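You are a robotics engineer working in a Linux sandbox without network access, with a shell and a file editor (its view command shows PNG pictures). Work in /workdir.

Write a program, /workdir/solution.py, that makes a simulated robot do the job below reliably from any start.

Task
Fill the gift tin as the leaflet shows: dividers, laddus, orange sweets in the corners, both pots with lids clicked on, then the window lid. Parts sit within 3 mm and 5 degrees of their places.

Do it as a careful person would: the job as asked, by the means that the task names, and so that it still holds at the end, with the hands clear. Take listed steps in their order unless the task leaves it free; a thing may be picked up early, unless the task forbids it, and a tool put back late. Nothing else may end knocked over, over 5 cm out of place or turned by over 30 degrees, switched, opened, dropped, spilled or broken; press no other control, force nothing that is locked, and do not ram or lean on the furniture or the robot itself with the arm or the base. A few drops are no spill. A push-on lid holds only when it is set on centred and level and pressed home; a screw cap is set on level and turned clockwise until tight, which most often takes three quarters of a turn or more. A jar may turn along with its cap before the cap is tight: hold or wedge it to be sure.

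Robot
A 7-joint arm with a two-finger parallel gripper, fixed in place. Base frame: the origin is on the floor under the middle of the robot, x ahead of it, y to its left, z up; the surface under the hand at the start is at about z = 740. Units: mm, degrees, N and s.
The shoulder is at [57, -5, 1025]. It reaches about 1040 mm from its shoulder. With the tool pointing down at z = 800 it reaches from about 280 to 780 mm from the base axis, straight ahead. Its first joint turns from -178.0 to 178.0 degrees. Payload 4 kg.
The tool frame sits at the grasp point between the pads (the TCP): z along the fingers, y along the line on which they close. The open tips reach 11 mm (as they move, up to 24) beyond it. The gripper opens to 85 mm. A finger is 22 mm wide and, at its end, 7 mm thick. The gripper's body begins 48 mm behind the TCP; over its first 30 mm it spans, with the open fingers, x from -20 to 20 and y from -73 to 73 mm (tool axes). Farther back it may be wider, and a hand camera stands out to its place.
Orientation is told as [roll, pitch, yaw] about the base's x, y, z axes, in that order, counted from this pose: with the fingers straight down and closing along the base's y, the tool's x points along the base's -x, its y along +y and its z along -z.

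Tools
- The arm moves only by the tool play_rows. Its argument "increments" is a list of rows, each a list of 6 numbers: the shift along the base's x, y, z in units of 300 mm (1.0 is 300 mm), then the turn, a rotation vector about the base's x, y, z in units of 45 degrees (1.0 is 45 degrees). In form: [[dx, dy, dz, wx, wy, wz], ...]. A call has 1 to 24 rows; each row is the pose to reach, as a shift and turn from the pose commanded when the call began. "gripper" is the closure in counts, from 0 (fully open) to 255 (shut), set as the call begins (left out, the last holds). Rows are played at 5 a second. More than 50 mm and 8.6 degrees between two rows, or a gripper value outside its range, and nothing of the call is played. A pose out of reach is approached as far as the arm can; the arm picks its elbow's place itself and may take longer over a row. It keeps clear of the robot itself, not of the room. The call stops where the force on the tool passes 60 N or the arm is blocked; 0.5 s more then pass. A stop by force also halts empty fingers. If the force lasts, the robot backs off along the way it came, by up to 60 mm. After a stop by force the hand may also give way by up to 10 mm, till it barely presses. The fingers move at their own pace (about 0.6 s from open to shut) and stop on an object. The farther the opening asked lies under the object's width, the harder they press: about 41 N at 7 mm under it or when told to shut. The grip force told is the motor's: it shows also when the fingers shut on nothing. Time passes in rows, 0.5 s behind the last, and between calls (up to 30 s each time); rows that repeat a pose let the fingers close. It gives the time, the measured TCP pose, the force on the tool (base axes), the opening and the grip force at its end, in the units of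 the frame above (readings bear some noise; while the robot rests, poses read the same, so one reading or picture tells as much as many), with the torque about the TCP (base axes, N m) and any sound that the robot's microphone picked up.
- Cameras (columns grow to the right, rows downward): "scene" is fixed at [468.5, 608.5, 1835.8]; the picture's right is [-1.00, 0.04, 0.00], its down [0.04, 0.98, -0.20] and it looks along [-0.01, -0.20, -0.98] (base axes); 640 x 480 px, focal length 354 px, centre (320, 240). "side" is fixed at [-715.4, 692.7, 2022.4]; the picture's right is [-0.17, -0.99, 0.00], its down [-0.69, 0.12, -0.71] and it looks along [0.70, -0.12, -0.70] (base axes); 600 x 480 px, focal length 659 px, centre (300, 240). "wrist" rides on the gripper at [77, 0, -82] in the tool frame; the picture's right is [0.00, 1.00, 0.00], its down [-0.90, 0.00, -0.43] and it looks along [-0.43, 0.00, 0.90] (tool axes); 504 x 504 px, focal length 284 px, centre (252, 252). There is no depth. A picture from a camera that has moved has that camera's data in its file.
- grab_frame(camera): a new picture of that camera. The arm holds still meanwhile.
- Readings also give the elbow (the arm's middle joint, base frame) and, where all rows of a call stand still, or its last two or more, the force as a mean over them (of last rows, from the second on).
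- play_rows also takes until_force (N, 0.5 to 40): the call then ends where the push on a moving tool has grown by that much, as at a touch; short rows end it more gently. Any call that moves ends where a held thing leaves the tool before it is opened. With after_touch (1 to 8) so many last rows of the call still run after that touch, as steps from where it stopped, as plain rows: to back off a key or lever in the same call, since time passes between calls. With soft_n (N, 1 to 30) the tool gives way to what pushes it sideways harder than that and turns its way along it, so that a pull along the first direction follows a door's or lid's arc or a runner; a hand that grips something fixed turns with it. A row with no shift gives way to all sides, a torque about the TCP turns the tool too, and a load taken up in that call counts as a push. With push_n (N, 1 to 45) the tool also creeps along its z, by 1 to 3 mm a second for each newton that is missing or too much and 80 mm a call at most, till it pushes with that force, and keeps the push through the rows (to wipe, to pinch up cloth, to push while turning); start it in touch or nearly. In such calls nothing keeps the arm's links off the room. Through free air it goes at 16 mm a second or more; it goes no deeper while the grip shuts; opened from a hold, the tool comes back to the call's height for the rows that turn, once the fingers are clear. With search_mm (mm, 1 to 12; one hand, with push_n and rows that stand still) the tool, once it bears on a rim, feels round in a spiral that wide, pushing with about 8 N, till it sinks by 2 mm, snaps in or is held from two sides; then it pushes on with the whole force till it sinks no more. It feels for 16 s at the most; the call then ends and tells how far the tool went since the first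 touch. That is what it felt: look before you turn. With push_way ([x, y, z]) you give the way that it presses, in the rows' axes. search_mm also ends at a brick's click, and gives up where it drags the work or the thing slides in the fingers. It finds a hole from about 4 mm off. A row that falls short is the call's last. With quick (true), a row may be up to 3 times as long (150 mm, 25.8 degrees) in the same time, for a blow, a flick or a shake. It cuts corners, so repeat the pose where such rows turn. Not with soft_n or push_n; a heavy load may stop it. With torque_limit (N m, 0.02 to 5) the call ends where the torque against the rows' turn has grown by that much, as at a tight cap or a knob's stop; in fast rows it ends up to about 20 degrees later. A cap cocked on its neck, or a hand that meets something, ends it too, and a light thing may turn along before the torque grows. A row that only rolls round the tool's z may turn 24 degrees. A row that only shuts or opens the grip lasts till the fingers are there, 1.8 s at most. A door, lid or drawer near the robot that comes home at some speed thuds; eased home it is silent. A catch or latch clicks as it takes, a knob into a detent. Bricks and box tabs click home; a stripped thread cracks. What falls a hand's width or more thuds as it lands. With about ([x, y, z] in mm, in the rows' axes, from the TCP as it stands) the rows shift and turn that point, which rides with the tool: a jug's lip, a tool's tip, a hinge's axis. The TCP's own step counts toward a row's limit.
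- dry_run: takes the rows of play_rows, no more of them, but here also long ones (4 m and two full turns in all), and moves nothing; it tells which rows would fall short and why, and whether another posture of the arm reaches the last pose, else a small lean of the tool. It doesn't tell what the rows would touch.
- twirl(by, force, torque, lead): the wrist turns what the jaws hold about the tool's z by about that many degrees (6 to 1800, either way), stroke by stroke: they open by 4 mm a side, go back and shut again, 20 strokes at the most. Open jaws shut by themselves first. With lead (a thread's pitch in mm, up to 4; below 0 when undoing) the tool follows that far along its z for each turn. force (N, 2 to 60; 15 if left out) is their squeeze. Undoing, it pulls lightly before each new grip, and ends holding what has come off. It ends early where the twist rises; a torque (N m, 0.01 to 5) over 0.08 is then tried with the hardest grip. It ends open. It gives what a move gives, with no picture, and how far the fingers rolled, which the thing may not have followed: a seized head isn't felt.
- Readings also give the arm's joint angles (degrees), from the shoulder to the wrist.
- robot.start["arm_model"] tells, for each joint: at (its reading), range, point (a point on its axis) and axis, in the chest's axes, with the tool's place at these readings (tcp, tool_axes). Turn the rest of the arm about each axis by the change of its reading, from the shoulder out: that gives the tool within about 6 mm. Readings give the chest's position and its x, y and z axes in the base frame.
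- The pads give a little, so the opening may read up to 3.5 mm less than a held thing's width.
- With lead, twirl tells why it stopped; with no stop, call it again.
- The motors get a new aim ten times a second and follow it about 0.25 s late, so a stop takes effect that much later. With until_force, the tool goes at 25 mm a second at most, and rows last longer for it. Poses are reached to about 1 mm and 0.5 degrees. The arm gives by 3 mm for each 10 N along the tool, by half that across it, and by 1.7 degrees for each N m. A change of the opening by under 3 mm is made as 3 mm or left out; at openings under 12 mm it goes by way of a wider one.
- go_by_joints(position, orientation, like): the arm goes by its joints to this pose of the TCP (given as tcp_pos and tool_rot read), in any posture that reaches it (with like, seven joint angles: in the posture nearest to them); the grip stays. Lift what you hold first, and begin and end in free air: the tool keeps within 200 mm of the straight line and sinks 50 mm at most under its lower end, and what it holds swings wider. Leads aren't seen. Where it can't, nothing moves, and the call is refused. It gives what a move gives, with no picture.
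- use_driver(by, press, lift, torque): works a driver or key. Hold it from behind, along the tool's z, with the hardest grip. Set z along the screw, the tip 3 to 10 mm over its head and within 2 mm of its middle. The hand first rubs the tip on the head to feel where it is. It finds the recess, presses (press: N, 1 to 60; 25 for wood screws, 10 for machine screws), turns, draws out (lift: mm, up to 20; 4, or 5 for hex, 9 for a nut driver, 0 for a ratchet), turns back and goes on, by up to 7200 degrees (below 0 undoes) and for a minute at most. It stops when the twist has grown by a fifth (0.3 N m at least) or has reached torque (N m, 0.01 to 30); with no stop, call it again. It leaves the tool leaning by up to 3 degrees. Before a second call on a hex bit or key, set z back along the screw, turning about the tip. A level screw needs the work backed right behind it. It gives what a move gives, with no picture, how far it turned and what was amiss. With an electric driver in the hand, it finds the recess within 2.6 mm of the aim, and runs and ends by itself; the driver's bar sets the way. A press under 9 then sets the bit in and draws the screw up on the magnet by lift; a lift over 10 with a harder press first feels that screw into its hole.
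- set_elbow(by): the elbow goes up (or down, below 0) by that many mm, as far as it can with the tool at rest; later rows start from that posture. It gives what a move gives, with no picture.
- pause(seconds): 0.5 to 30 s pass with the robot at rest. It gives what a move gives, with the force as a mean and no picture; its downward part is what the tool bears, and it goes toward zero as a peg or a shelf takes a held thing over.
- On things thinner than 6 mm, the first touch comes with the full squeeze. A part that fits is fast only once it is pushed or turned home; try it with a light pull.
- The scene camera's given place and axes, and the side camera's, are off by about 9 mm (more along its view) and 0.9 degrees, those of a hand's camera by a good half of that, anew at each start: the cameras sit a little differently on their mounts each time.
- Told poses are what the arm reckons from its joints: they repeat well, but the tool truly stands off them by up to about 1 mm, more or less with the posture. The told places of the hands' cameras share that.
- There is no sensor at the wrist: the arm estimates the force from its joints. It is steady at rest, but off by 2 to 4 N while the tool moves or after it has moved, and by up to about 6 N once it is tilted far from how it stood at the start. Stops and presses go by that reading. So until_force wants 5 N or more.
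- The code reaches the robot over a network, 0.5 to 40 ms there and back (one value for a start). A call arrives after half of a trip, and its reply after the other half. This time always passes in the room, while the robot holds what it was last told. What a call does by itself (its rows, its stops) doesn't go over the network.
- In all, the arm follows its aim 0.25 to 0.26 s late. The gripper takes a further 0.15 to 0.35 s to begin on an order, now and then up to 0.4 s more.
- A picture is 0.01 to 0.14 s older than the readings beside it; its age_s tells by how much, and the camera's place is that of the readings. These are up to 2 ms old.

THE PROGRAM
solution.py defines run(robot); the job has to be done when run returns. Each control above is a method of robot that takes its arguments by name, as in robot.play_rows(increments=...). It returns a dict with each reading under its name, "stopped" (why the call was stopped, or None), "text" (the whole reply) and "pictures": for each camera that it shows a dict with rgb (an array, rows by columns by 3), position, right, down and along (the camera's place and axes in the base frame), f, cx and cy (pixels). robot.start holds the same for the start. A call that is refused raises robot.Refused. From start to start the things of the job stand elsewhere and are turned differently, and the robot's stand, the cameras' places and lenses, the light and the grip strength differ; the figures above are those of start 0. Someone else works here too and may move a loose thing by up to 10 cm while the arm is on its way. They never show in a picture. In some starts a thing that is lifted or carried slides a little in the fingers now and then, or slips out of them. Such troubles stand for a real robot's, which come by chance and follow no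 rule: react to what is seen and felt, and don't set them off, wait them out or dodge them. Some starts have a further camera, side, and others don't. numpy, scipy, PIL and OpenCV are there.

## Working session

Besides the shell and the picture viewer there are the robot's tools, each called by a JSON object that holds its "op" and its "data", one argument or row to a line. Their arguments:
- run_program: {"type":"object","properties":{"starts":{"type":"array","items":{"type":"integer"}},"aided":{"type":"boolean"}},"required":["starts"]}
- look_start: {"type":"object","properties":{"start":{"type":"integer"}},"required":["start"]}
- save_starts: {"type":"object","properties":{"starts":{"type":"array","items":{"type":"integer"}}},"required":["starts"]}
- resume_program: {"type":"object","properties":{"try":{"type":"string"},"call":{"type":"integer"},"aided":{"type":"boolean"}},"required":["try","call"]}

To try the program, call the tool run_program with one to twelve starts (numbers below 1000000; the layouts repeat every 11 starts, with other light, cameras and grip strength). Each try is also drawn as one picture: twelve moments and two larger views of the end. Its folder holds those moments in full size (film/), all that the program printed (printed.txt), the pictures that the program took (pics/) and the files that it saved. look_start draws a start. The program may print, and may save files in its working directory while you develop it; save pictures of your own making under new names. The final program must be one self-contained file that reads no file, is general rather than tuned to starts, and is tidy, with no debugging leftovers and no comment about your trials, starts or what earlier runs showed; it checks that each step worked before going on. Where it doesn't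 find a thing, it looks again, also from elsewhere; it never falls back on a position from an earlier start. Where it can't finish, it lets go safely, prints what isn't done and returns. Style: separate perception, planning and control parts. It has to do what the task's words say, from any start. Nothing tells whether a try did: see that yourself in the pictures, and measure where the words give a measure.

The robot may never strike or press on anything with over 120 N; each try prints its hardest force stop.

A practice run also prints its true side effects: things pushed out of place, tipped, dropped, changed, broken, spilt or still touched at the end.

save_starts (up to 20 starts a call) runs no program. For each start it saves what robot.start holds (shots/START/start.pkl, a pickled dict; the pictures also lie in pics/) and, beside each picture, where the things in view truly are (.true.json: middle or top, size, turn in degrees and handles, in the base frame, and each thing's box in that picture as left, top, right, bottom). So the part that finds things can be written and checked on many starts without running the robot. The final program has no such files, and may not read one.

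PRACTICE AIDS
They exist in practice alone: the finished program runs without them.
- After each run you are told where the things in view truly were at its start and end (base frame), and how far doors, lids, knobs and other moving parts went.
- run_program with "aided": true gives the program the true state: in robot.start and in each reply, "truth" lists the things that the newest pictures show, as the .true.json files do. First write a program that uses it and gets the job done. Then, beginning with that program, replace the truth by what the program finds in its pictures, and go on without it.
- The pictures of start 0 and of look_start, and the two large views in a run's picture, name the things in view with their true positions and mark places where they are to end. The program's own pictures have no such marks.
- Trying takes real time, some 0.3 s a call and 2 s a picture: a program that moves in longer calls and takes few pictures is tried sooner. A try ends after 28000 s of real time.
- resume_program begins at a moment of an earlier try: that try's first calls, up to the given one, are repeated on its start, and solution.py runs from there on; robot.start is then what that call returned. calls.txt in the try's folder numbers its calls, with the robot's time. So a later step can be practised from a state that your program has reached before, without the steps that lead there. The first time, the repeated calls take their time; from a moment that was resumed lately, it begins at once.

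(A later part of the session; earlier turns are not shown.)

```bash
cd /workdir; cat src/30_planning*; cat src/22_outlines* | sed -n 1,156p
```

```text
# ----------------------------------------------------------------------------------------------
# Planning: obstacles, reach and routes. The hand's heading is the side on which its camera rides;
# a lean points the fingers that way, a roll points them sideways.
# ----------------------------------------------------------------------------------------------

WRIST_BEHIND_TCP, WRIST_REACH, HEADING_RANGE = 309.4, 712.0, 135.0
CARRY_HEIGHT = 62.0


def hand_rotation(heading, lean=0.0, roll=0.0):
    return turn("z", heading) @ turn("x", roll) @ turn("y", -lean) @ np.diag([1.0, -1.0, -1.0])


def heading_of(tool):
    return wrap(yaw_of(tool) + 180)


def lean_of(tool):
    return np.degrees(np.arctan2(tool[2, 0], -tool[2, 2]))


def roll_of(tool):
    return np.degrees(np.arctan2(-tool[2, 1], np.hypot(*tool[:2, 1])))


def backed(tool, distance):
    """The pose drawn back along the pads, as steeply as may be."""
    return shifted(tool, distance * unit(UP - tool[2, 1] * tool[:3, 1]))


@cache
def finger_points(gap):
    """Points on both fingers, in the tool frame."""
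    points = []
    for back, thickness in ((0, 7.3), (3, 8.1), (6, 9), (10, 11), (14, 13), (19, 15), (24, 17), (36, 21)):
        across = gap / 2 + np.linspace(0, thickness, 4)
        points.append(box_corners(span(11, 2.75), np.r_[across, -across], [tip_reach(gap) - back]))
    return np.vstack(points)


@cache
def hand_points(gap):
    """Points on the fingers, their links, the palm, the hand camera and the wrist, in the tool frame."""
    tip = tip_reach(gap)
    joints = [(14, gap / 2 + 21, tip - 36), (15, gap / 2 + 31, tip - 51),
              (16, 64 + gap / 12, -63 - gap / 3.6), (25, 42, -105)]
    links = [box_corners(np.linspace(-x, x, 8), (-y, y), [z])
             for start, end in itertools.pairwise(joints) for x, y, z in np.linspace(start, end, 11)]
    return np.vstack([finger_points(gap), *links, box_corners((-20, 0, 20), span(40, 4), (-48, -63, -78)),
                      box_corners((55, 80, 105), (-26, 0, 26), (-68, -115)),
                      box_corners((20, 90), (-46, 0, 46), (-130, -190, -260)),
                      lathe([(46, z) for z in range(-105, -261, -25)])])


@dataclass
class Obstacle:
    """Something that stands on the table: a box, a cylinder, or a board that rises along its y."""

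    pose: np.ndarray
    half: tuple
    height: float
    is_round: bool = False
    slope: float = None

    def depth(self, points, margin):
        """How far the deepest of the points that come within the margin lies under its top."""
        x, y, z = apply(inverse(self.pose), points[points[:, 2] < self.pose[2, 3] + self.height]).T
        if self.is_round:
            within = np.hypot(x, y) < self.half[0] + margin
        else:
            within = np.hypot(np.maximum(np.abs(x) - self.half[0], 0),
                              np.maximum(np.abs(y) - self.half[1], 0)) < margin
        height = self.height
        if self.slope:
            height = np.minimum(height, (y + self.half[1] + margin) * self.slope)
        return np.max(height - z, where=within, initial=0.0)


def obstacles_of(kind, pose):
    if tilt_of(pose) > 5 and kind is not WINDOW_LID:
        ground = level(*middle_of(kind, pose)[:2], 0, bearing_of(pose[:3, 0]))
        points = apply(inverse(ground) @ pose, hull_of(kind))
        return [Obstacle(ground, np.abs(points[:, :2]).max(0) + 2, points[:, 2].max() + 1)]
    if kind is TIN:
        return tin_obstacles(pose)
    if kind is LEAFLET:
        return [Obstacle(pose @ level(0, 110, 0), (LEAFLET_HALF, 110), LEAFLET_HEIGHT,
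                         slope=LEAFLET_HEIGHT / LEAFLET_DEPTH)]
    if kind is WINDOW_LID:
        return [Obstacle(pose, LID_HALF, LID_HEIGHT + 1), Obstacle(pose, BOW_HALF, BOW_TOP)]
    if kind is POT:
        return [Obstacle(pose, (21.5, 21.5), kind.height, True)]
    if kind is POT_LID:
        return [Obstacle(pose, (23, 23), kind.height, True)]
    if kind in SWEETS:
        return [Obstacle(pose, kind.half, 28, True), Obstacle(pose, (15, 15), kind.height, True)]
    return [Obstacle(pose, kind.half, kind.height, kind.is_round)]


def tin_obstacles(tin):
    """The floor and the four walls of the tin, and the frame round it."""
    (a, b), (c, d) = TIN_INSIDE, TIN_OUTSIDE
    obstacles = [Obstacle(tin, TIN_INSIDE, TIN_FLOOR)]
    for s in (1, -1):
        obstacles += [Obstacle(tin @ level(s * (a + c) / 2, 0, 0), ((c - a) / 2, d), RIM_HEIGHT),
                      Obstacle(tin @ level(0, s * (b + d) / 2, 0), (c, (d - b) / 2), RIM_HEIGHT),
                      Obstacle(tin @ level(s * (FRAME_HALF[0] - 10), 0, 0), (10, FRAME_HALF[1]), FRAME_HEIGHT),
                      Obstacle(tin @ level(0, s * (FRAME_HALF[1] - 10), 0), (FRAME_HALF[0], 10), FRAME_HEIGHT)]
    return obstacles


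def intrusion(points, obstacles, margin):
    """How far these points have to rise to be clear of the obstacles."""
    return max((obstacle.depth(points, margin) for obstacle in obstacles), default=0.0)


class Reach:
    """Where the arm can hold its tool, and the ways between such poses."""

    def __init__(self, start):
        points = np.array(start["arm_model"]["point"])
        self.shoulder = np.array(start["chest position"]) + np.r_[points[0, :2], points[1, 2]]

    def polar(self, point):
        way = point[:2] - self.shoulder[:2]
        return np.linalg.norm(way), bearing_of(way)

    def point(self, radius, bearing, height):
        return np.r_[self.shoulder[:2], height] + turn("z", bearing)[:, 0] * radius

    def twist(self, tool):
        """The hand's heading, counted from straight away from the shoulder."""
        return wrap(heading_of(tool) - self.polar(tool[:3, 3])[1])

    def stretch(self, tool):
        return np.linalg.norm(tool[:3, 3] - WRIST_BEHIND_TCP * tool[:3, 2] - self.shoulder)

    def allows(self, *tools, most_twist=HEADING_RANGE):
        return all(260 < self.stretch(t) < WRIST_REACH and abs(self.twist(t)) < most_twist for t in tools)

    def route(self, start, goal, last_joint, is_clear):
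        """Poses on an arc round the shoulder, drawn in where reach or an obstacle asks for it."""
        first, last = (np.r_[self.polar(t[:3, 3]), t[2, 3], self.twist(t), lean_of(t), roll_of(t)]
                       for t in (start, goal))
        first[3] = last_joint + wrap(first[3] - last_joint)
        change = last - first
        length = np.linalg.norm(goal[:3, 3] - start[:3, 3])
        count = int(max(length / 36, np.linalg.norm([change[1] + change[3], *change[4:]]) / 6.3)) + 1
        poses = []
        for share in np.arange(1, count) / count:
            radius, bearing, height, twist, *tilt = first + change * (0.8 * share + 0.1 - 0.1 * np.cos(np.pi * share))
            for inward in np.arange(0, 200, 5):
                pose = frame(self.point(radius - inward, bearing, height), hand_rotation(bearing + twist, *tilt))
                if self.stretch(pose) < WRIST_REACH + 5 and is_clear(pose):
                    break
            poses.append(pose)
        return poses + [goal]
# ----------------------------------------------------------------------------------------------
# Perception: outlines. An outline gives, for an eye in the thing's own frame, rows of
# point (3), tangent (3), outward direction (3) and the colour contrast across the edge (3).
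# ----------------------------------------------------------------------------------------------

DARKER, BRIGHTER = (-0.3, -0.6, -0.6), (0.6, 0.6, 0.3)
WARMER, REDDER, YELLOWER = (0.9, -0.3, -0.5), (0.8, -0.8, 0.0), (0.2, 0.7, -0.9)
CREAMIER, GREENER, PALER = (0.8, 0.3, -1.0), (-1.0, 1.3, -0.5), (0.1, 0.2, 0.7)


def edge_rows(points, tangents, outward, contrast):
    return np.hstack(np.broadcast_arrays(points, tangents, outward, contrast)).astype(float)


def line(start, end, outward, contrast, count):
    points = np.linspace(start, end, count)
    return edge_rows(points, unit(points[-1] - points[0]), outward, contrast)


def circle(radius, height, count=48):
    angles = np.arange(count) * 2 * np.pi / count
    return np.c_[radius * np.cos(angles), radius * np.sin(angles), np.broadcast_to(height, count)]


def ring(radius, height, contrast):
    outward = circle(1, 0)
    return edge_rows(circle(radius, height), np.cross(UP, outward), outward, contrast)


def lathe(profile):
    """Points on a round body with this list of (radius, height)."""
    return np.vstack([circle(radius, height) for radius, height in profile])


def silhouette(points, contrast, eye):
    """The edges of a convex body as the eye sees it."""
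    sight = unit(points.mean(0) - eye)
    first = unit(np.cross(sight, Y_AXIS if abs(sight[1]) < 0.9 else X_AXIS))
    outward = circle(1, 0)[:, :2] @ np.array([first, np.cross(sight, first)])
    rays = (points - eye) / ((points - eye) @ sight)[:, None]
    farthest = points[np.argmax(outward @ rays.T, axis=1)]
    return edge_rows(farthest, np.cross(sight, outward), outward, contrast)


def rectangle(half, height, contrast, count=20, inward=False):
    """The four sides of a level rectangle."""
    sides = []
    for axis, sign in itertools.product((0, 1), (1, -1)):
        normal, along = np.eye(3)[axis] * sign, np.eye(3)[1 - axis] * (half[1 - axis] - 6)
        middle = normal * half[axis] + UP * height
        sides.append(line(middle - along, middle + along, -normal if inward else normal, contrast, count))
    return np.vstack(sides)


def facing(edges, eye):
    """How far the eye lies on the outward side of each edge."""
    return ((eye - edges[:, :3]) * edges[:, 6:9]).sum(1)


def block(half, height, contrast, eye):
    """The silhouette of a box that stands on the table."""
    edges = rectangle(half, height, contrast)
    edges[facing(edges, eye) > 0, 2] = 0
    return edges


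def gripper_outline(eye):
    """The pads and the palm of the open gripper, as the hand camera sees them."""
    edges = []
    for s in (1, -1):
        edges += [
            line((-11.59, s * 42.93, -23), (-11.59, s * 42.93, 5), -X_AXIS, DARKER, 14),
            line((-6, s * 42.93, 11.58), (7, s * 42.93, 11.58), UP, DARKER, 8),
            line((11, s * 45.43, 7.5), (11, s * 48.43, 7.5), UP, DARKER, 5),
            line((11, s * 48.98, 4), (11, s * 48.98, 8.5), s * Y_AXIS, DARKER, 3),
            line((-11, s * 44.13, -26.38), (-11, s * 45.93, -26.38), -UP, DARKER, 3),
            line((10.02, s * 9.5, -48.55), (10.02, s * 14.5, -48.55), UP, DARKER, 6),
            line((10.02, s * 1.5, -50.26), (10.02, s * 7, -48.77), UP, DARKER, 6),
            line((10.02, s * 15.42, -49.55), (10.02, s * 15.42, -51.05), s * Y_AXIS, DARKER, 3),
        ]
    return np.vstack(edges)


TIN_INNER_RIM = rectangle(TIN_INSIDE, RIM_HEIGHT, BRIGHTER, 24, inward=True)
TIN_OUTER_RIM = rectangle(TIN_OUTSIDE, RIM_HEIGHT, YELLOWER, 24)
FRAME_TOP = rectangle(FRAME_HALF, FRAME_HEIGHT, WARMER, 24)


def rim_outline(eye):
    return np.vstack([TIN_INNER_RIM[facing(TIN_INNER_RIM, eye) > 15], TIN_OUTER_RIM])


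def tin_outline(eye):
    """The tin's rim and the wooden frame in which it stands with a little play."""
    beyond = -facing(FRAME_TOP, eye)
    return np.vstack([rim_outline(eye), FRAME_TOP[(beyond > 5) & (beyond < 0.9 * (eye[2] - FRAME_HEIGHT))]])


def rack_outline(eye):
    return block(RACK_HALF, RACK_HEIGHT, WARMER, eye)


def window_lid_outline(eye):
    ribbon = [line((s * RIBBON_HALF, t * 22, LID_HEIGHT + 1), (s * RIBBON_HALF, t * 58, LID_HEIGHT + 1),
                   s * X_AXIS, YELLOWER, 6) for s in (1, -1) for t in (1, -1)]
    return np.vstack([block(LID_HALF, LID_HEIGHT, REDDER, eye),
                      rectangle(WINDOW_HALF, LID_HEIGHT, REDDER, inward=True)] + ribbon)


def divider_outline(half, contrast, eye):
    """The top face of a divider."""
    side, top = DIVIDER_THICKNESS / 2, DIVIDER_HEIGHT
    edges = []
    for s in (1, -1):
        edges += [line((2 - half, s * side, top), (half - 2, s * side, top), s * Y_AXIS, contrast, 40),
                  line((s * half, -0.5, top), (s * half, 0.5, top), s * X_AXIS, contrast, 4)]
    return np.vstack(edges)


def pot_outline(eye):
    """The rim of an open pot, and the powder where the rim doesn't hide its edge."""
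    inner = ring(16.45, 32, CREAMIER)
    inner[facing(inner, eye) < 0, 2] = 29.5
    return np.vstack([inner, ring(18.25, 32, BRIGHTER)])


LADDU_BODY = lathe([(18.3 * np.cos(a), 18.4 + 18.3 * np.sin(a)) for a in np.radians(range(-40, 61, 10))])
ORANGE_BODY = lathe([(17.95, 12.6), (17.95, 28.1), (13, 33)])
POT_LID_BODY = lathe([(20.8, 0), (20.8, 8.56)])


@dataclass(frozen=True)
class Kind:
    """A kind of thing: how it looks, its half sizes, and the height at which it shows its colour."""

    name: str
    colour: str
    outline: object
    half: tuple
    height: float
    shows_at: float
    is_round: bool = False


TIN = Kind("tin", "gold", tin_outline, FRAME_HALF, RIM_HEIGHT, 20)
RACK = Kind("rack", "brown", rack_outline, RACK_HALF, RACK_HEIGHT, RACK_HEIGHT)
LEAFLET = Kind("leaflet", "white", None, (LEAFLET_HALF, 0), LEAFLET_HEIGHT, 0)
WINDOW_LID = Kind("window lid", "red", window_lid_outline, LID_HALF, KNOB_TOP, LID_HEIGHT)
LONG_DIVIDER = Kind("long divider", "ivory", partial(divider_outline, 101.5, PALER), (101.5, 1.5), 20, 20)
SHORT_DIVIDER = Kind("short divider", "green", partial(divider_outline, 76.0, GREENER), (76.0, 1.5), 20, 20)
POT = Kind("pot", "powder", pot_outline, (20, 20), 32, 30, True)
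POT_LID = Kind("pot lid", "green", partial(silhouette, POT_LID_BODY, GREENER), (20.8, 20.8), 8.6, 6, True)
LADDU = Kind("laddu", "cream", partial(silhouette, LADDU_BODY, CREAMIER), (19, 19), 38, 20, True)
ORANGE = Kind("orange sweet", "orange", partial(silhouette, ORANGE_BODY, REDDER), (19, 19), 37, 24, True)
SWEETS, DIVIDERS = (LADDU, ORANGE), (LONG_DIVIDER, SHORT_DIVIDER)
ROUND_KINDS = (POT, POT_LID) + SWEETS
```

```bash
cd /workdir; grep -v "^   \.fit\|picture\|   fit " runs/042_start8090/log.txt | cut -c1-190 | head -90; echo ------; grep -v "^   \.fit\|picture\|   fit " runs/043_start8090/log.txt | cut -c1-190 | head -60
```

```text
===== laddu 3 t=650
  search laddu [646 398 750]
   #1 n=1 z=954.4 e[0.3 0.0 -0.3 -0.3 0.1 0.0] F[0 -1 -1] gap 85.2/85 g0 q[42 48 19 52 -15 72 7] 
   #4 n=4 z=835.3 e[-0.6 -0.1 -0.2 0.1 -0.1 -0.3] F[0 -1 -1] gap 85.2/85 g0 q[49 45 16 83 -18 38 13] 
   #7 n=3 z=834.9 e[-0.3 0.6 -0.6 -0.2 0.3 0.0] F[1 -1 -2] gap 85.2/85 g0 q[42 55 17 61 -18 50 10] 
   #10 n=3 z=835.5 e[-0.3 -0.3 0.0 -0.2 -0.3 -0.1] F[2 -1 -1] gap 85.2/85 g0 q[39 45 18 84 -20 38 15] 
  examine laddu v2 [648.4 399.0 769.1] tilt 0 x 143 up 0 tumbled False TRUTH rava laddu [648.0, 398.0, 768.0] d[-0.4 -1.0 -1.1] yaw -42.0 tilt 0
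   #13 n=2 z=831.2 e[-0.5 0.2 -0.6 -0.2 -0.2 0.0] F[2 -1 0] gap 85.2/85 g0 q[44 48 17 77 -19 41 13] 
   TRUTH placed rava laddu [648.0, 398.0, 768.0] d[2.0 0.4 -1.1] yaw -42.0 tilt 0
  sits False laddu 3 [2.6 1.5 0.0 0.0 0.0 0.0]
  centre laddu
   #16 n=9 z=843.8 e[0.4 0.1 -0.4 0.0 0.0 0.0] F[0 -1 -2] gap 46.0/46 g0 q[32 65 2 35 -7 77 60] 
   #17 n=15 until=7 z=799.7 e[0.2 0.3 0.5 0.0 0.0 -0.1] F[2 -1 0] gap 46.0/46 g0 q[32 67 2 39 -7 72 60] 
   #18 n=3 z=802.5 e[1.0 0.5 3.1 0.1 -0.2 -0.1] F[1 -2 2] gap 29.2/28 g2 q[32 66 2 39 -7 72 60] 
   #19 n=3 z=799.4 e[0.0 0.1 -3.1 0.1 -0.1 -0.1] F[2 0 0] gap 40.8/41 g0 q[32 67 2 39 -7 71 60] 
   #20 n=3 z=831.4 e[-0.1 -0.2 0.6 0.0 -0.1 -0.1] F[1 -1 -2] gap 40.8/41 g0 q[32 65 2 37 -7 75 60] 
   #21 n=9 z=833.2 e[-0.1 -0.6 1.4 0.2 0.1 -0.1] F[2 -1 -1] gap 84.8/85 g0 q[43 48 16 77 -18 41 12] 
   TRUTH placed rava laddu [646.0, 399.0, 768.0] d[0.1 1.5 -1.1] yaw -38.0 tilt 0
  sits False laddu 3 [0.9 2.2 0.0 0.0 0.0 0.0]
  centre laddu
   #24 n=6 z=840.8 e[-0.7 0.2 -1.1 -0.1 0.1 0.2] F[0 -2 -2] gap 44.8/45 g0 q[44 64 27 41 -22 74 -27] 
   #25 n=15 until=7 z=795.3 e[-0.4 0.6 -1.6 0.0 0.0 0.3] F[1 -2 0] gap 44.8/45 g0 q[44 66 26 44 -22 69 -26] 
   #26 n=3 z=798.3 e[0.5 0.4 3.0 0.1 -0.2 0.0] F[1 0 2] gap 34.4/28 g22 q[44 66 26 44 -22 68 -26] 
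   #27 n=3 z=796.4 e[0.5 -0.5 -1.9 0.1 -0.1 -0.1] F[0 -1 -1] gap 41.2/41 g0 q[44 66 27 44 -23 68 -26] 
   #28 n=3 z=830.8 e[-0.4 -0.3 0.0 0.0 -0.2 0.0] F[1 -1 0] gap 41.2/41 g0 q[44 64 27 42 -22 72 -26] 
   #29 n=6 z=831.8 e[-0.6 0.2 0.0 -0.2 0.1 -0.1] F[1 -2 -1] gap 85.2/85 g0 q[44 48 17 77 -19 42 13] 
   TRUTH placed rava laddu [647.0, 397.0, 768.0] d[0.9 -0.3 -1.1] yaw -36.0 tilt 0
  sits False laddu 3 [2.5 0.0 0.0 0.0 0.0 0.0]
  centre laddu
   #32 n=7 z=839.5 e[0.0 -0.4 -0.6 -0.3 0.1 -0.2] F[1 -1 -2] gap 45.2/45 g0 q[34 63 7 39 -10 74 46] 
   #33 n=15 until=7 z=794.8 e[0.1 -0.1 -0.3 -0.3 0.1 0.2] F[1 -1 0] gap 45.2/45 g0 q[34 66 6 42 -10 69 46] 
   #34 n=3 z=794.8 e[0.0 -0.1 -0.2 -0.2 0.1 0.1] F[1 -1 0] gap 35.2/28 g29 q[34 66 6 42 -10 69 46] 
   #35 n=3 z=794.8 e[0.0 0.0 -0.1 -0.1 0.0 0.1] F[2 -2 0] gap 40.8/41 g0 q[34 66 6 42 -10 69 46] 
   #36 n=3 z=830.7 e[-0.3 0.2 0.0 -0.1 0.0 0.1] F[1 -1 -1] gap 40.8/41 g0 q[34 64 6 39 -10 73 46] 
   #37 n=7 z=832.7 e[-0.1 -0.3 0.9 0.5 -0.2 -0.1] F[1 -2 0] gap 84.8/85 g0 q[43 48 16 78 -19 40 13] 
   TRUTH placed rava laddu [645.0, 398.0, 768.0] d[-0.9 0.6 -1.1] yaw -36.0 tilt 0
  sits True laddu 3 [0.1 0.7 0.0 0.0 0.0 0.0]
===== laddu 4 t=704
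   #40 n=13 z=847.0 e[-0.3 -0.5 0.3 -0.1 -0.3 0.2] F[2 -2 0] gap 84.8/85 g0 q[61 40 -2 88 2 52 49] 
  take laddu cost 5.0 at [298.1 460.1 763.5] tilt 0 lean -0 roll -0 twist 50 rise 0.0 gap 52 spin 0 stretch 523 in hand [0.0 0.0 23.1]
   #43 n=1 z=831.3 e[0.2 0.2 -0.4 -0.1 -0.2 0.0] F[2 -2 0] gap 52.0/52 g0 q[61 41 -2 88 2 50 49] 
   #44 n=15 until=7 z=786.6 e[0.0 0.2 -0.1 0.1 0.4 0.0] F[0 0 -1] gap 52.0/52 g0 q[61 45 -3 90 2 44 49] 
   #45 n=3 z=786.5 e[0.1 0.2 -0.1 0.0 0.2 0.0] F[0 0 0] gap 36.4/28 g36 q[61 45 -3 90 2 44 49] 
   #46 n=5 z=847.9 e[-0.5 -0.5 0.4 0.0 0.2 0.0] F[1 -1 0] gap 36.4/28 g36 q[61 40 -2 88 1 53 50] 
   #47 n=18 z=832.5 e[-0.3 0.2 -0.6 0.1 -0.2 0.0] F[2 0 0] gap 36.4/28 g36 q[42 57 -1 54 1 69 62] 
   TRUTH held rava laddu [537.0, 433.0, 809.0] d[-0.7 -0.7 -1.1] yaw -45.0 tilt 0
   #50 n=1 z=830.8 e[0.6 0.0 -0.3 0.1 -0.2 0.1] F[1 -2 -1] gap 36.4/28 g36 q[42 57 -1 54 1 69 62] 
   #51 n=14 until=6 z=795.6 e[0.7 0.3 -0.7 0.1 -0.2 -0.4] F[1 -1 0] gap 36.4/28 g36 q[42 59 0 56 0 65 62] 
  lower True [0.7 0.3 3.5 0.1 -0.2 -0.4]
   #52 n=3 z=796.8 e[0.2 -0.1 0.7 0.0 -0.1 -0.3] F[1 0 1] gap 40.8/41 g0 q[42 59 0 56 0 65 62] 
   #53 n=3 z=830.5 e[-0.3 0.4 0.7 0.0 -0.1 -0.2] F[1 -1 -2] gap 41.2/41 g0 q[42 57 0 54 0 69 62] 
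   #54 n=11 z=831.9 e[0.1 -0.3 0.1 0.0 0.0 -0.1] F[2 -1 -1] gap 85.2/85 g0 q[51 42 14 92 -17 33 13] 
   TRUTH placed rava laddu [537.0, 434.0, 768.0] d[-0.6 -0.2 -1.1] yaw -44.0 tilt 0
  sits True laddu 4 [0.2 0.4 0.0 0.0 0.0 0.0]
===== laddu 5 t=734
   #57 n=12 z=846.4 e[0.6 -0.5 -0.3 -0.1 0.1 0.2] F[2 -1 -1] gap 85.2/85 g0 q[53 39 -4 89 3 52 56] 
  take laddu cost 4.8 at [351.9 419.8 763.5] tilt 0 lean -0 roll 0 twist 58 rise 0.0 gap 52 spin 0 stretch 516 in hand [0.0 0.0 23.1]
   #60 n=1 z=831.6 e[-0.3 -0.1 -0.1 -0.1 0.1 0.1] F[1 0 0] gap 52.4/52 g0 q[53 41 -4 90 3 50 56] 
   #61 n=15 until=7 z=786.4 e[-0.2 0.3 -0.3 -0.2 0.1 0.1] F[2 0 -1] gap 52.4/52 g0 q[53 45 -4 92 4 44 55] 
   #62 n=3 z=787.1 e[0.1 -0.2 0.5 -0.1 0.1 0.1] F[0 -1 -1] gap 36.4/28 g37 q[53 45 -4 92 4 44 55] 
   #63 n=5 z=848.6 e[-0.1 0.2 0.5 -0.1 0.1 0.1] F[1 0 -1] gap 36.4/28 g36 q[52 39 -5 89 4 52 55] 
   #64 n=22 z=848.4 e[-124.7 62.5 14.7 0.2 0.1 3.5] F[2 -2 -2] gap 28.4/28 g0 q[38 50 -3 66 3 64 67] stopped in row 11: the held thing left the tool
!! #64 v12 Laddu: stopped in row 11: the held thing left the tool; the commanded pose is now the measured one.
  forget laddu [520.9 388.5 740.5]
   #65 n=3 z=848.3 e[0.2 -0.3 -0.1 0.0 0.0 0.0] F[2 -2 -1] gap 41.2/41 g0 q[38 50 -3 66 3 64 67] 
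!! #65 v12 Giving up end of test
------
===== laddu 3 t=749
  search laddu [646 398 750]
   #1 n=4 z=954.1 e[-0.9 -0.5 -0.6 0.0 -0.1 -0.1] F[2 -1 -2] gap 85.2/85 g0 q[38 47 8 53 -7 70 3] 
   #4 n=4 z=836.1 e[0.3 0.4 0.6 -0.1 0.0 0.0] F[1 -1 1] gap 85.2/85 g0 q[44 45 7 82 -8 37 5] 
   #7 n=3 z=835.0 e[0.4 -0.1 -0.5 -0.2 0.2 -0.1] F[2 -2 -1] gap 85.2/85 g0 q[38 55 8 60 -9 50 5] 
   #10 n=3 z=835.4 e[0.2 -0.5 -0.1 0.1 -0.2 0.0] F[2 -2 -1] gap 85.2/85 g0 q[33 45 8 83 -9 37 7] 
  examine laddu v2 [650.5 398.6 769.1] tilt 0 x 143 up 0 tumbled False TRUTH rava laddu [649.0, 398.0, 768.0] d[-1.5 -0.6 -1.1] yaw -26.0 tilt 0
  rescue laddu 0
   #13 n=12 z=1040.8 e[-1.2 0.1 0.3 0.1 -0.1 -0.1] F[1 -2 -1] gap 85.2/85 g0 q[17 4 19 104 -1 72 2] 
   #15 n=15 z=840.9 e[0.9 0.5 -0.4 -0.3 -0.2 -0.1] F[2 -2 -1] gap 52.4/52 g0 q[52 54 22 68 -3 42 -39] 
   #16 n=15 until=7 z=796.5 e[-0.2 0.2 0.2 -0.1 -0.1 0.0] F[0 -2 0] gap 52.4/52 g0 q[51 57 22 70 -3 37 -40] 
   #17 n=3 z=799.7 e[0.8 0.3 3.3 -0.1 -0.1 0.0] F[1 -2 2] gap 32.4/28 g14 q[51 57 22 69 -3 37 -40] 
   #18 n=3 z=796.7 e[-0.3 0.5 -3.0 0.0 0.0 0.0] F[0 -1 -1] gap 40.4/40 g0 q[51 57 22 70 -3 37 -40] 
  take laddu cost 35.7 at [650.5 398.6 769.1] tilt 0 lean 24 roll -0 twist -34 rise 8.5 gap 40 spin 0.0 stretch 607 in hand [0.0 -1.5 17.6]
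   #19 n=4 until=7 z=791.0 e[-0.3 0.2 5.8 0.3 -0.3 -0.1] F[1 -2 2] gap 40.4/40 g0 q[51 57 21 70 -4 35 -40] stopped in row 4: touch
   #20 n=1 z=791.3 e[-0.1 -0.3 -0.7 0.0 0.0 0.1] F[2 -2 1] gap 40.0/40 g0 q[51 57 21 70 -4 36 -40] 
   #21 n=3 z=791.8 e[-0.3 0.2 0.0 0.0 0.0 0.1] F[1 -2 3] gap 35.6/28 g29 q[51 57 22 70 -4 36 -40] 
  set_down [698.5 -44.8 740.5] tilt 0 lean 24 twist 0
   #22 n=5 z=847.6 e[-0.1 0.2 0.4 0.1 -0.1 0.1] F[1 -2 -1] gap 34.8/28 g22 q[51 53 22 69 -3 42 -39] 
   #23 n=24 z=846.8 e[-0.1 0.4 -0.4 -0.2 0.0 0.4] F[0 -2 0] gap 34.8/28 g22 q[1 41 4 91 -4 23 1] 
   #24 n=6 z=805.9 e[-0.1 -0.4 -1.3 -0.3 0.0 0.1] F[2 0 1] gap 34.8/28 g22 q[-3 45 2 94 -4 17 4] 
   #25 n=14 until=6 z=782.9 e[0.9 -0.4 8.7 -0.3 -0.1 0.1] F[0 -2 1] gap 34.8/28 g22 q[-4 47 1 94 -4 14 4] stopped in row 14: touch
   #26 n=1 z=782.9 e[-0.5 0.0 -0.5 0.0 0.1 0.0] F[0 -2 0] gap 34.8/28 g22 q[-4 47 1 94 -4 14 4] 
   #27 n=3 z=782.9 e[-0.4 0.0 -0.4 0.0 0.1 0.0] F[0 -2 0] gap 51.6/52 g0 q[-4 47 1 94 -4 14 4] 
   #28 n=4 z=832.3 e[-0.3 0.1 0.2 0.0 0.0 0.0] F[1 -2 -1] gap 51.6/52 g0 q[-3 42 2 93 -4 21 4] 
   #29 n=3 z=835.4 e[0.1 0.1 -0.1 -0.1 0.0 -0.4] F[0 -2 -1] gap 85.2/85 g0 q[4 38 2 98 -2 28 1] 
   #32 n=3 z=835.7 e[0.3 -0.3 0.2 0.3 0.1 0.0] F[1 -2 -1] gap 85.2/85 g0 q[-2 46 3 80 -4 38 3] 
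   #35 n=3 z=835.8 e[-0.8 0.0 0.3 0.3 0.0 -0.1] F[1 -1 -2] gap 85.2/85 g0 q[-8 38 4 98 -5 28 4] 
  examine laddu v6 [701.2 -44.5 759.5] tilt 0 x 131 up 0 tumbled False TRUTH rava laddu [700.0, -44.0, 759.0] d[-1.2 0.5 -0.5] yaw -20.0 tilt 0
!! #37 v8 Giving up end of test
```

```bash
cd /workdir; sed -n 335,470p runs/040_start8090/calls.txt | cut -c1-110 | awk 'NR%1==0' | head -140
```

```text
335 625.1 s play_rows
336 626.6 s play_rows
337 632.0 s play_rows
338 634.0 s play_rows
339 635.1 s pause
340 635.1 s grab_frame
341 635.8 s play_rows
342 640.3 s play_rows
343 641.2 s play_rows
344 642.5 s play_rows
345 644.0 s play_rows
346 645.0 s pause
347 645.1 s grab_frame
348 646.6 s play_rows
349 648.5 s play_rows
350 649.5 s pause
351 649.5 s grab_frame
352 651.1 s play_rows
353 652.2 s pause
354 652.2 s grab_frame
355 653.3 s play_rows
356 654.3 s pause
357 654.4 s grab_frame
358 655.5 s play_rows
359 656.5 s pause
360 656.5 s grab_frame
361 661.4 s play_rows
362 662.4 s pause
363 662.4 s grab_frame
364 664.8 s play_rows
365 668.3 s play_rows
366 670.2 s play_rows
367 672.4 s play_rows
368 673.5 s play_rows
369 674.2 s play_rows
370 676.7 s play_rows
371 677.7 s pause
372 677.7 s grab_frame
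373 679.5 s play_rows
374 683.1 s play_rows
375 684.8 s play_rows
376 686.7 s play_rows
377 687.8 s play_rows
378 688.5 s play_rows
379 690.3 s play_rows
380 691.3 s pause
381 691.3 s grab_frame
382 693.7 s play_rows
383 697.3 s play_rows
384 698.8 s play_rows
385 700.7 s play_rows
386 701.8 s play_rows
387 702.5 s play_rows
388 704.9 s play_rows
389 705.9 s pause
390 705.9 s grab_frame
391 706.7 s play_rows
392 707.7 s pause
393 707.7 s grab_frame
394 709.5 s play_rows
395 713.0 s play_rows
396 714.6 s play_rows
397 716.3 s play_rows
398 717.4 s play_rows
399 718.1 s play_rows
400 719.9 s play_rows
401 720.9 s pause
402 720.9 s grab_frame
403 723.3 s play_rows
404 726.8 s play_rows
405 728.4 s play_rows
406 730.3 s play_rows
407 731.5 s play_rows
408 732.3 s play_rows
409 734.6 s play_rows
410 735.6 s pause
411 735.6 s grab_frame
412 737.5 s play_rows
413 741.0 s play_rows
414 742.5 s play_rows
415 744.4 s play_rows
416 745.7 s play_rows
417 746.4 s play_rows
418 748.4 s play_rows
419 749.4 s pause
420 749.4 s grab_frame
421 758.9 s play_rows
422 758.9 s grab_frame
423 763.3 s play_rows
424 767.7 s play_rows
425 769.5 s play_rows
426 771.4 s play_rows
427 772.9 s play_rows
428 773.6 s play_rows
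429 775.2 s play_rows
430 776.8 s play_rows
431 782.1 s play_rows
432 783.9 s play_rows
433 786.8 s play_rows
434 787.5 s play_rows
435 789.4 s play_rows
436 790.8 s play_rows
437 791.5 s play_rows
438 792.7 s play_rows
439 793.8 s pause
440 793.8 s grab_frame
441 794.9 s play_rows
442 795.9 s pause
443 796.0 s grab_frame
444 797.1 s play_rows
445 798.1 s pause
446 798.1 s grab_frame
447 805.1 s play_rows
448 806.2 s pause
449 806.2 s grab_frame
450 808.0 s play_rows
451 811.5 s play_rows
452 813.5 s play_rows
453 815.0 s play_rows
454 820.4 s play_rows
455 822.1 s play_rows
456 823.1 s pause
457 823.1 s grab_frame
458 823.9 s play_rows
459 827.3 s play_rows
460 828.2 s play_rows
461 829.7 s play_rows
462 831.2 s play_rows
463 832.2 s pause
464 832.2 s grab_frame
465 833.0 s play_rows
466 836.4 s play_rows
467 837.3 s play_rows
468 838.7 s play_rows
469 840.2 s play_rows
470 841.2 s pause
```

```bash
cd /workdir; cat dev/pics.py; ls runs/040_start8090/pics | grep wrist | awk 'NR>60' | head -60 | tr '\n' ' '; grep -c . runs/040_start8090/calls.txt; grep grab_frame runs/040_start8090/calls.txt | awk '{printf "%d:%s ", NR, $1}'
```

```text
# pics.py run first last [W cols crop]: wrist pictures of a plain run
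from PIL import Image, ImageDraw
import glob,os,sys
run,a,b=sys.argv[1],int(sys.argv[2]),int(sys.argv[3]); W=int(sys.argv[4]) if len(sys.argv)>4 else 240; C=int(sys.argv[5]) if len(sys.argv)>5 else 7
num=lambda f:int(os.path.basename(f).split('_')[0])
fs=sorted((f for f in glob.glob(f'/workdir/runs/{run}/pics/*_wrist.png') if a<=num(f)<=b),key=num)
m=Image.new('RGB',(W*C,W*((len(fs)+C-1)//C)))
for i,f in enumerate(fs):
    im=Image.open(f).convert('RGB').crop((50,20,454,424)).resize((W,W),Image.LANCZOS)
    ImageDraw.Draw(im).text((5,5),str(num(f)),fill='yellow'); m.paste(im,(i%C*W,i//C*W))
m.save('/tmp/m1.png'); print(len(fs))
1072_wrist.json 1072_wrist.png 1075_wrist.json 1075_wrist.png 1078_wrist.json 1078_wrist.png 107_wrist.json 107_wrist.png 1087_wrist.json 1087_wrist.png 1096_wrist.json 1096_wrist.png 1099_wrist.json 1099_wrist.png 1103_wrist.json 1103_wrist.png 1106_wrist.json 1106_wrist.png 1109_wrist.json 1109_wrist.png 1112_wrist.json 1112_wrist.png 1121_wrist.json 1121_wrist.png 1124_wrist.json 1124_wrist.png 1127_wrist.json 1127_wrist.png 1135_wrist.json 1135_wrist.png 1138_wrist.json 1138_wrist.png 1146_wrist.json 1146_wrist.png 1149_wrist.json 1149_wrist.png 115_wrist.json 115_wrist.png 1161_wrist.json 1161_wrist.png 1177_wrist.json 1177_wrist.png 1180_wrist.json 1180_wrist.png 134_wrist.json 134_wrist.png 137_wrist.json 137_wrist.png 145_wrist.json 145_wrist.png 162_wrist.json 162_wrist.png 165_wrist.json 165_wrist.png 173_wrist.json 173_wrist.png 190_wrist.json 190_wrist.png 193_wrist.json 193_wrist.png 1117
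1:3 2:6 3:9 4:13 5:16 6:19 7:22 8:25 9:28 10:31 11:34 12:41 13:56 14:59 15:66 16:81 17:84 18:91 19:106 20:109 21:116 22:131 23:134 24:141 25:156 26:159 27:166 28:173 29:176 30:183 31:190 32:193 33:202 34:205 35:208 36:211 37:214 38:221 39:241 40:244 41:251 42:268 43:276 44:279 45:287 46:294 47:297 48:304 49:311 50:314 51:322 52:329 53:332 54:340 55:347 56:351 57:354 58:357 59:360 60:363 61:372 62:381 63:390 64:393 65:402 66:411 67:420 68:422 69:440 70:443 71:446 72:449 73:457 74:464 75:471 76:483 77:486 78:489 79:492 80:495 81:498 82:501 83:504 84:507 85:510 86:513 87:516 88:519 89:522 90:525 91:533 92:540 93:547 94:559 95:562 96:565 97:568 98:571 99:574 100:577 101:580 102:583 103:591 104:598 105:605 106:617 107:620 108:623 109:626 110:629 111:632 112:635 113:638 114:640 115:652 116:655 117:658 118:661 119:669 120:676 121:683 122:695 123:698 124:701 125:704 126:707 127:710 128:713 129:716 130:719 131:727 132:734 133:741 134:753 135:756 136:759 137:762 138:765 139:768 140:771 141:774 142:777 143:785 144:792 145:799 146:811 147:814 148:817 149:820 150:823 151:826 152:829 153:832 154:835 155:838 156:841 157:843 158:855 159:858 160:861 161:864 162:872 163:879 164:882 165:889 166:896 167:899 168:906 169:913 170:916 171:923 172:930 173:939 174:942 175:949 176:956 177:959 178:966 179:973 180:976 181:984 182:987 183:990 184:993 185:996 186:1003 187:1010 188:1013 189:1016 190:1025 191:1034 192:1037 193:1040 194:1043 195:1046 196:1049 197:1058 198:1061 199:1064 200:1072 201:1075 202:1083 203:1086 204:1097 205:1113 206:1116 
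```

```bash
cd /workdir; ls runs/040_start8090/pics | grep "wrist.png" | sort -n | awk -F_ '$1>440 && $1<560 {printf "%s ", $1}'; python dev/pics.py 040_start8090 470 530 400 4
```

```text
441 450 460 469 489 492 495 499 507 514 521 534 537 540 543 546 549 552 555 558 7
```

View /tmp/m1.png

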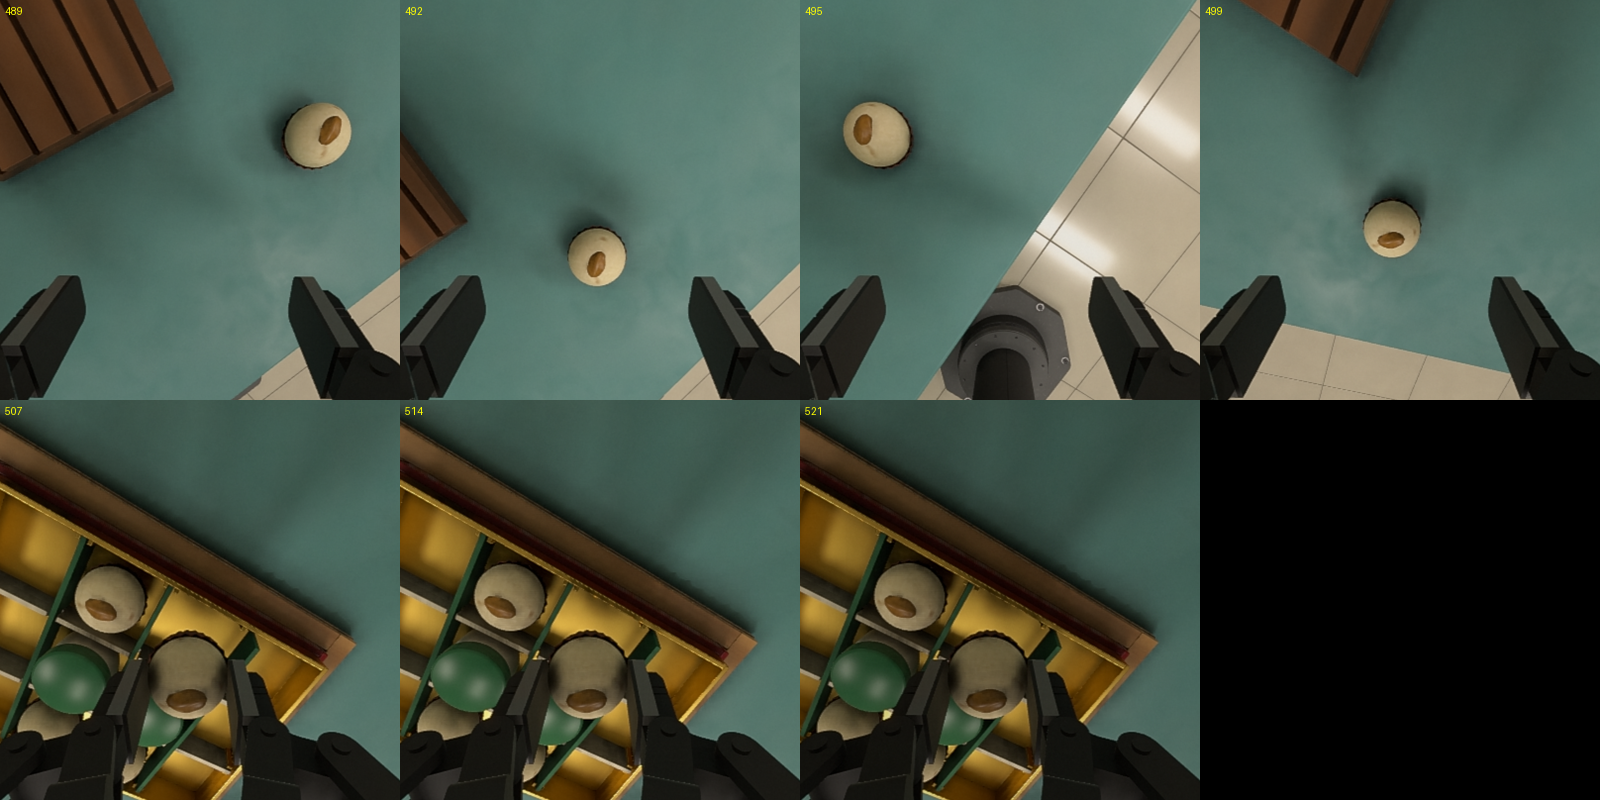

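```bash
cd /workdir; python dev/pics.py 040_start8090 1100 1149 480 4
```

```text
11
```

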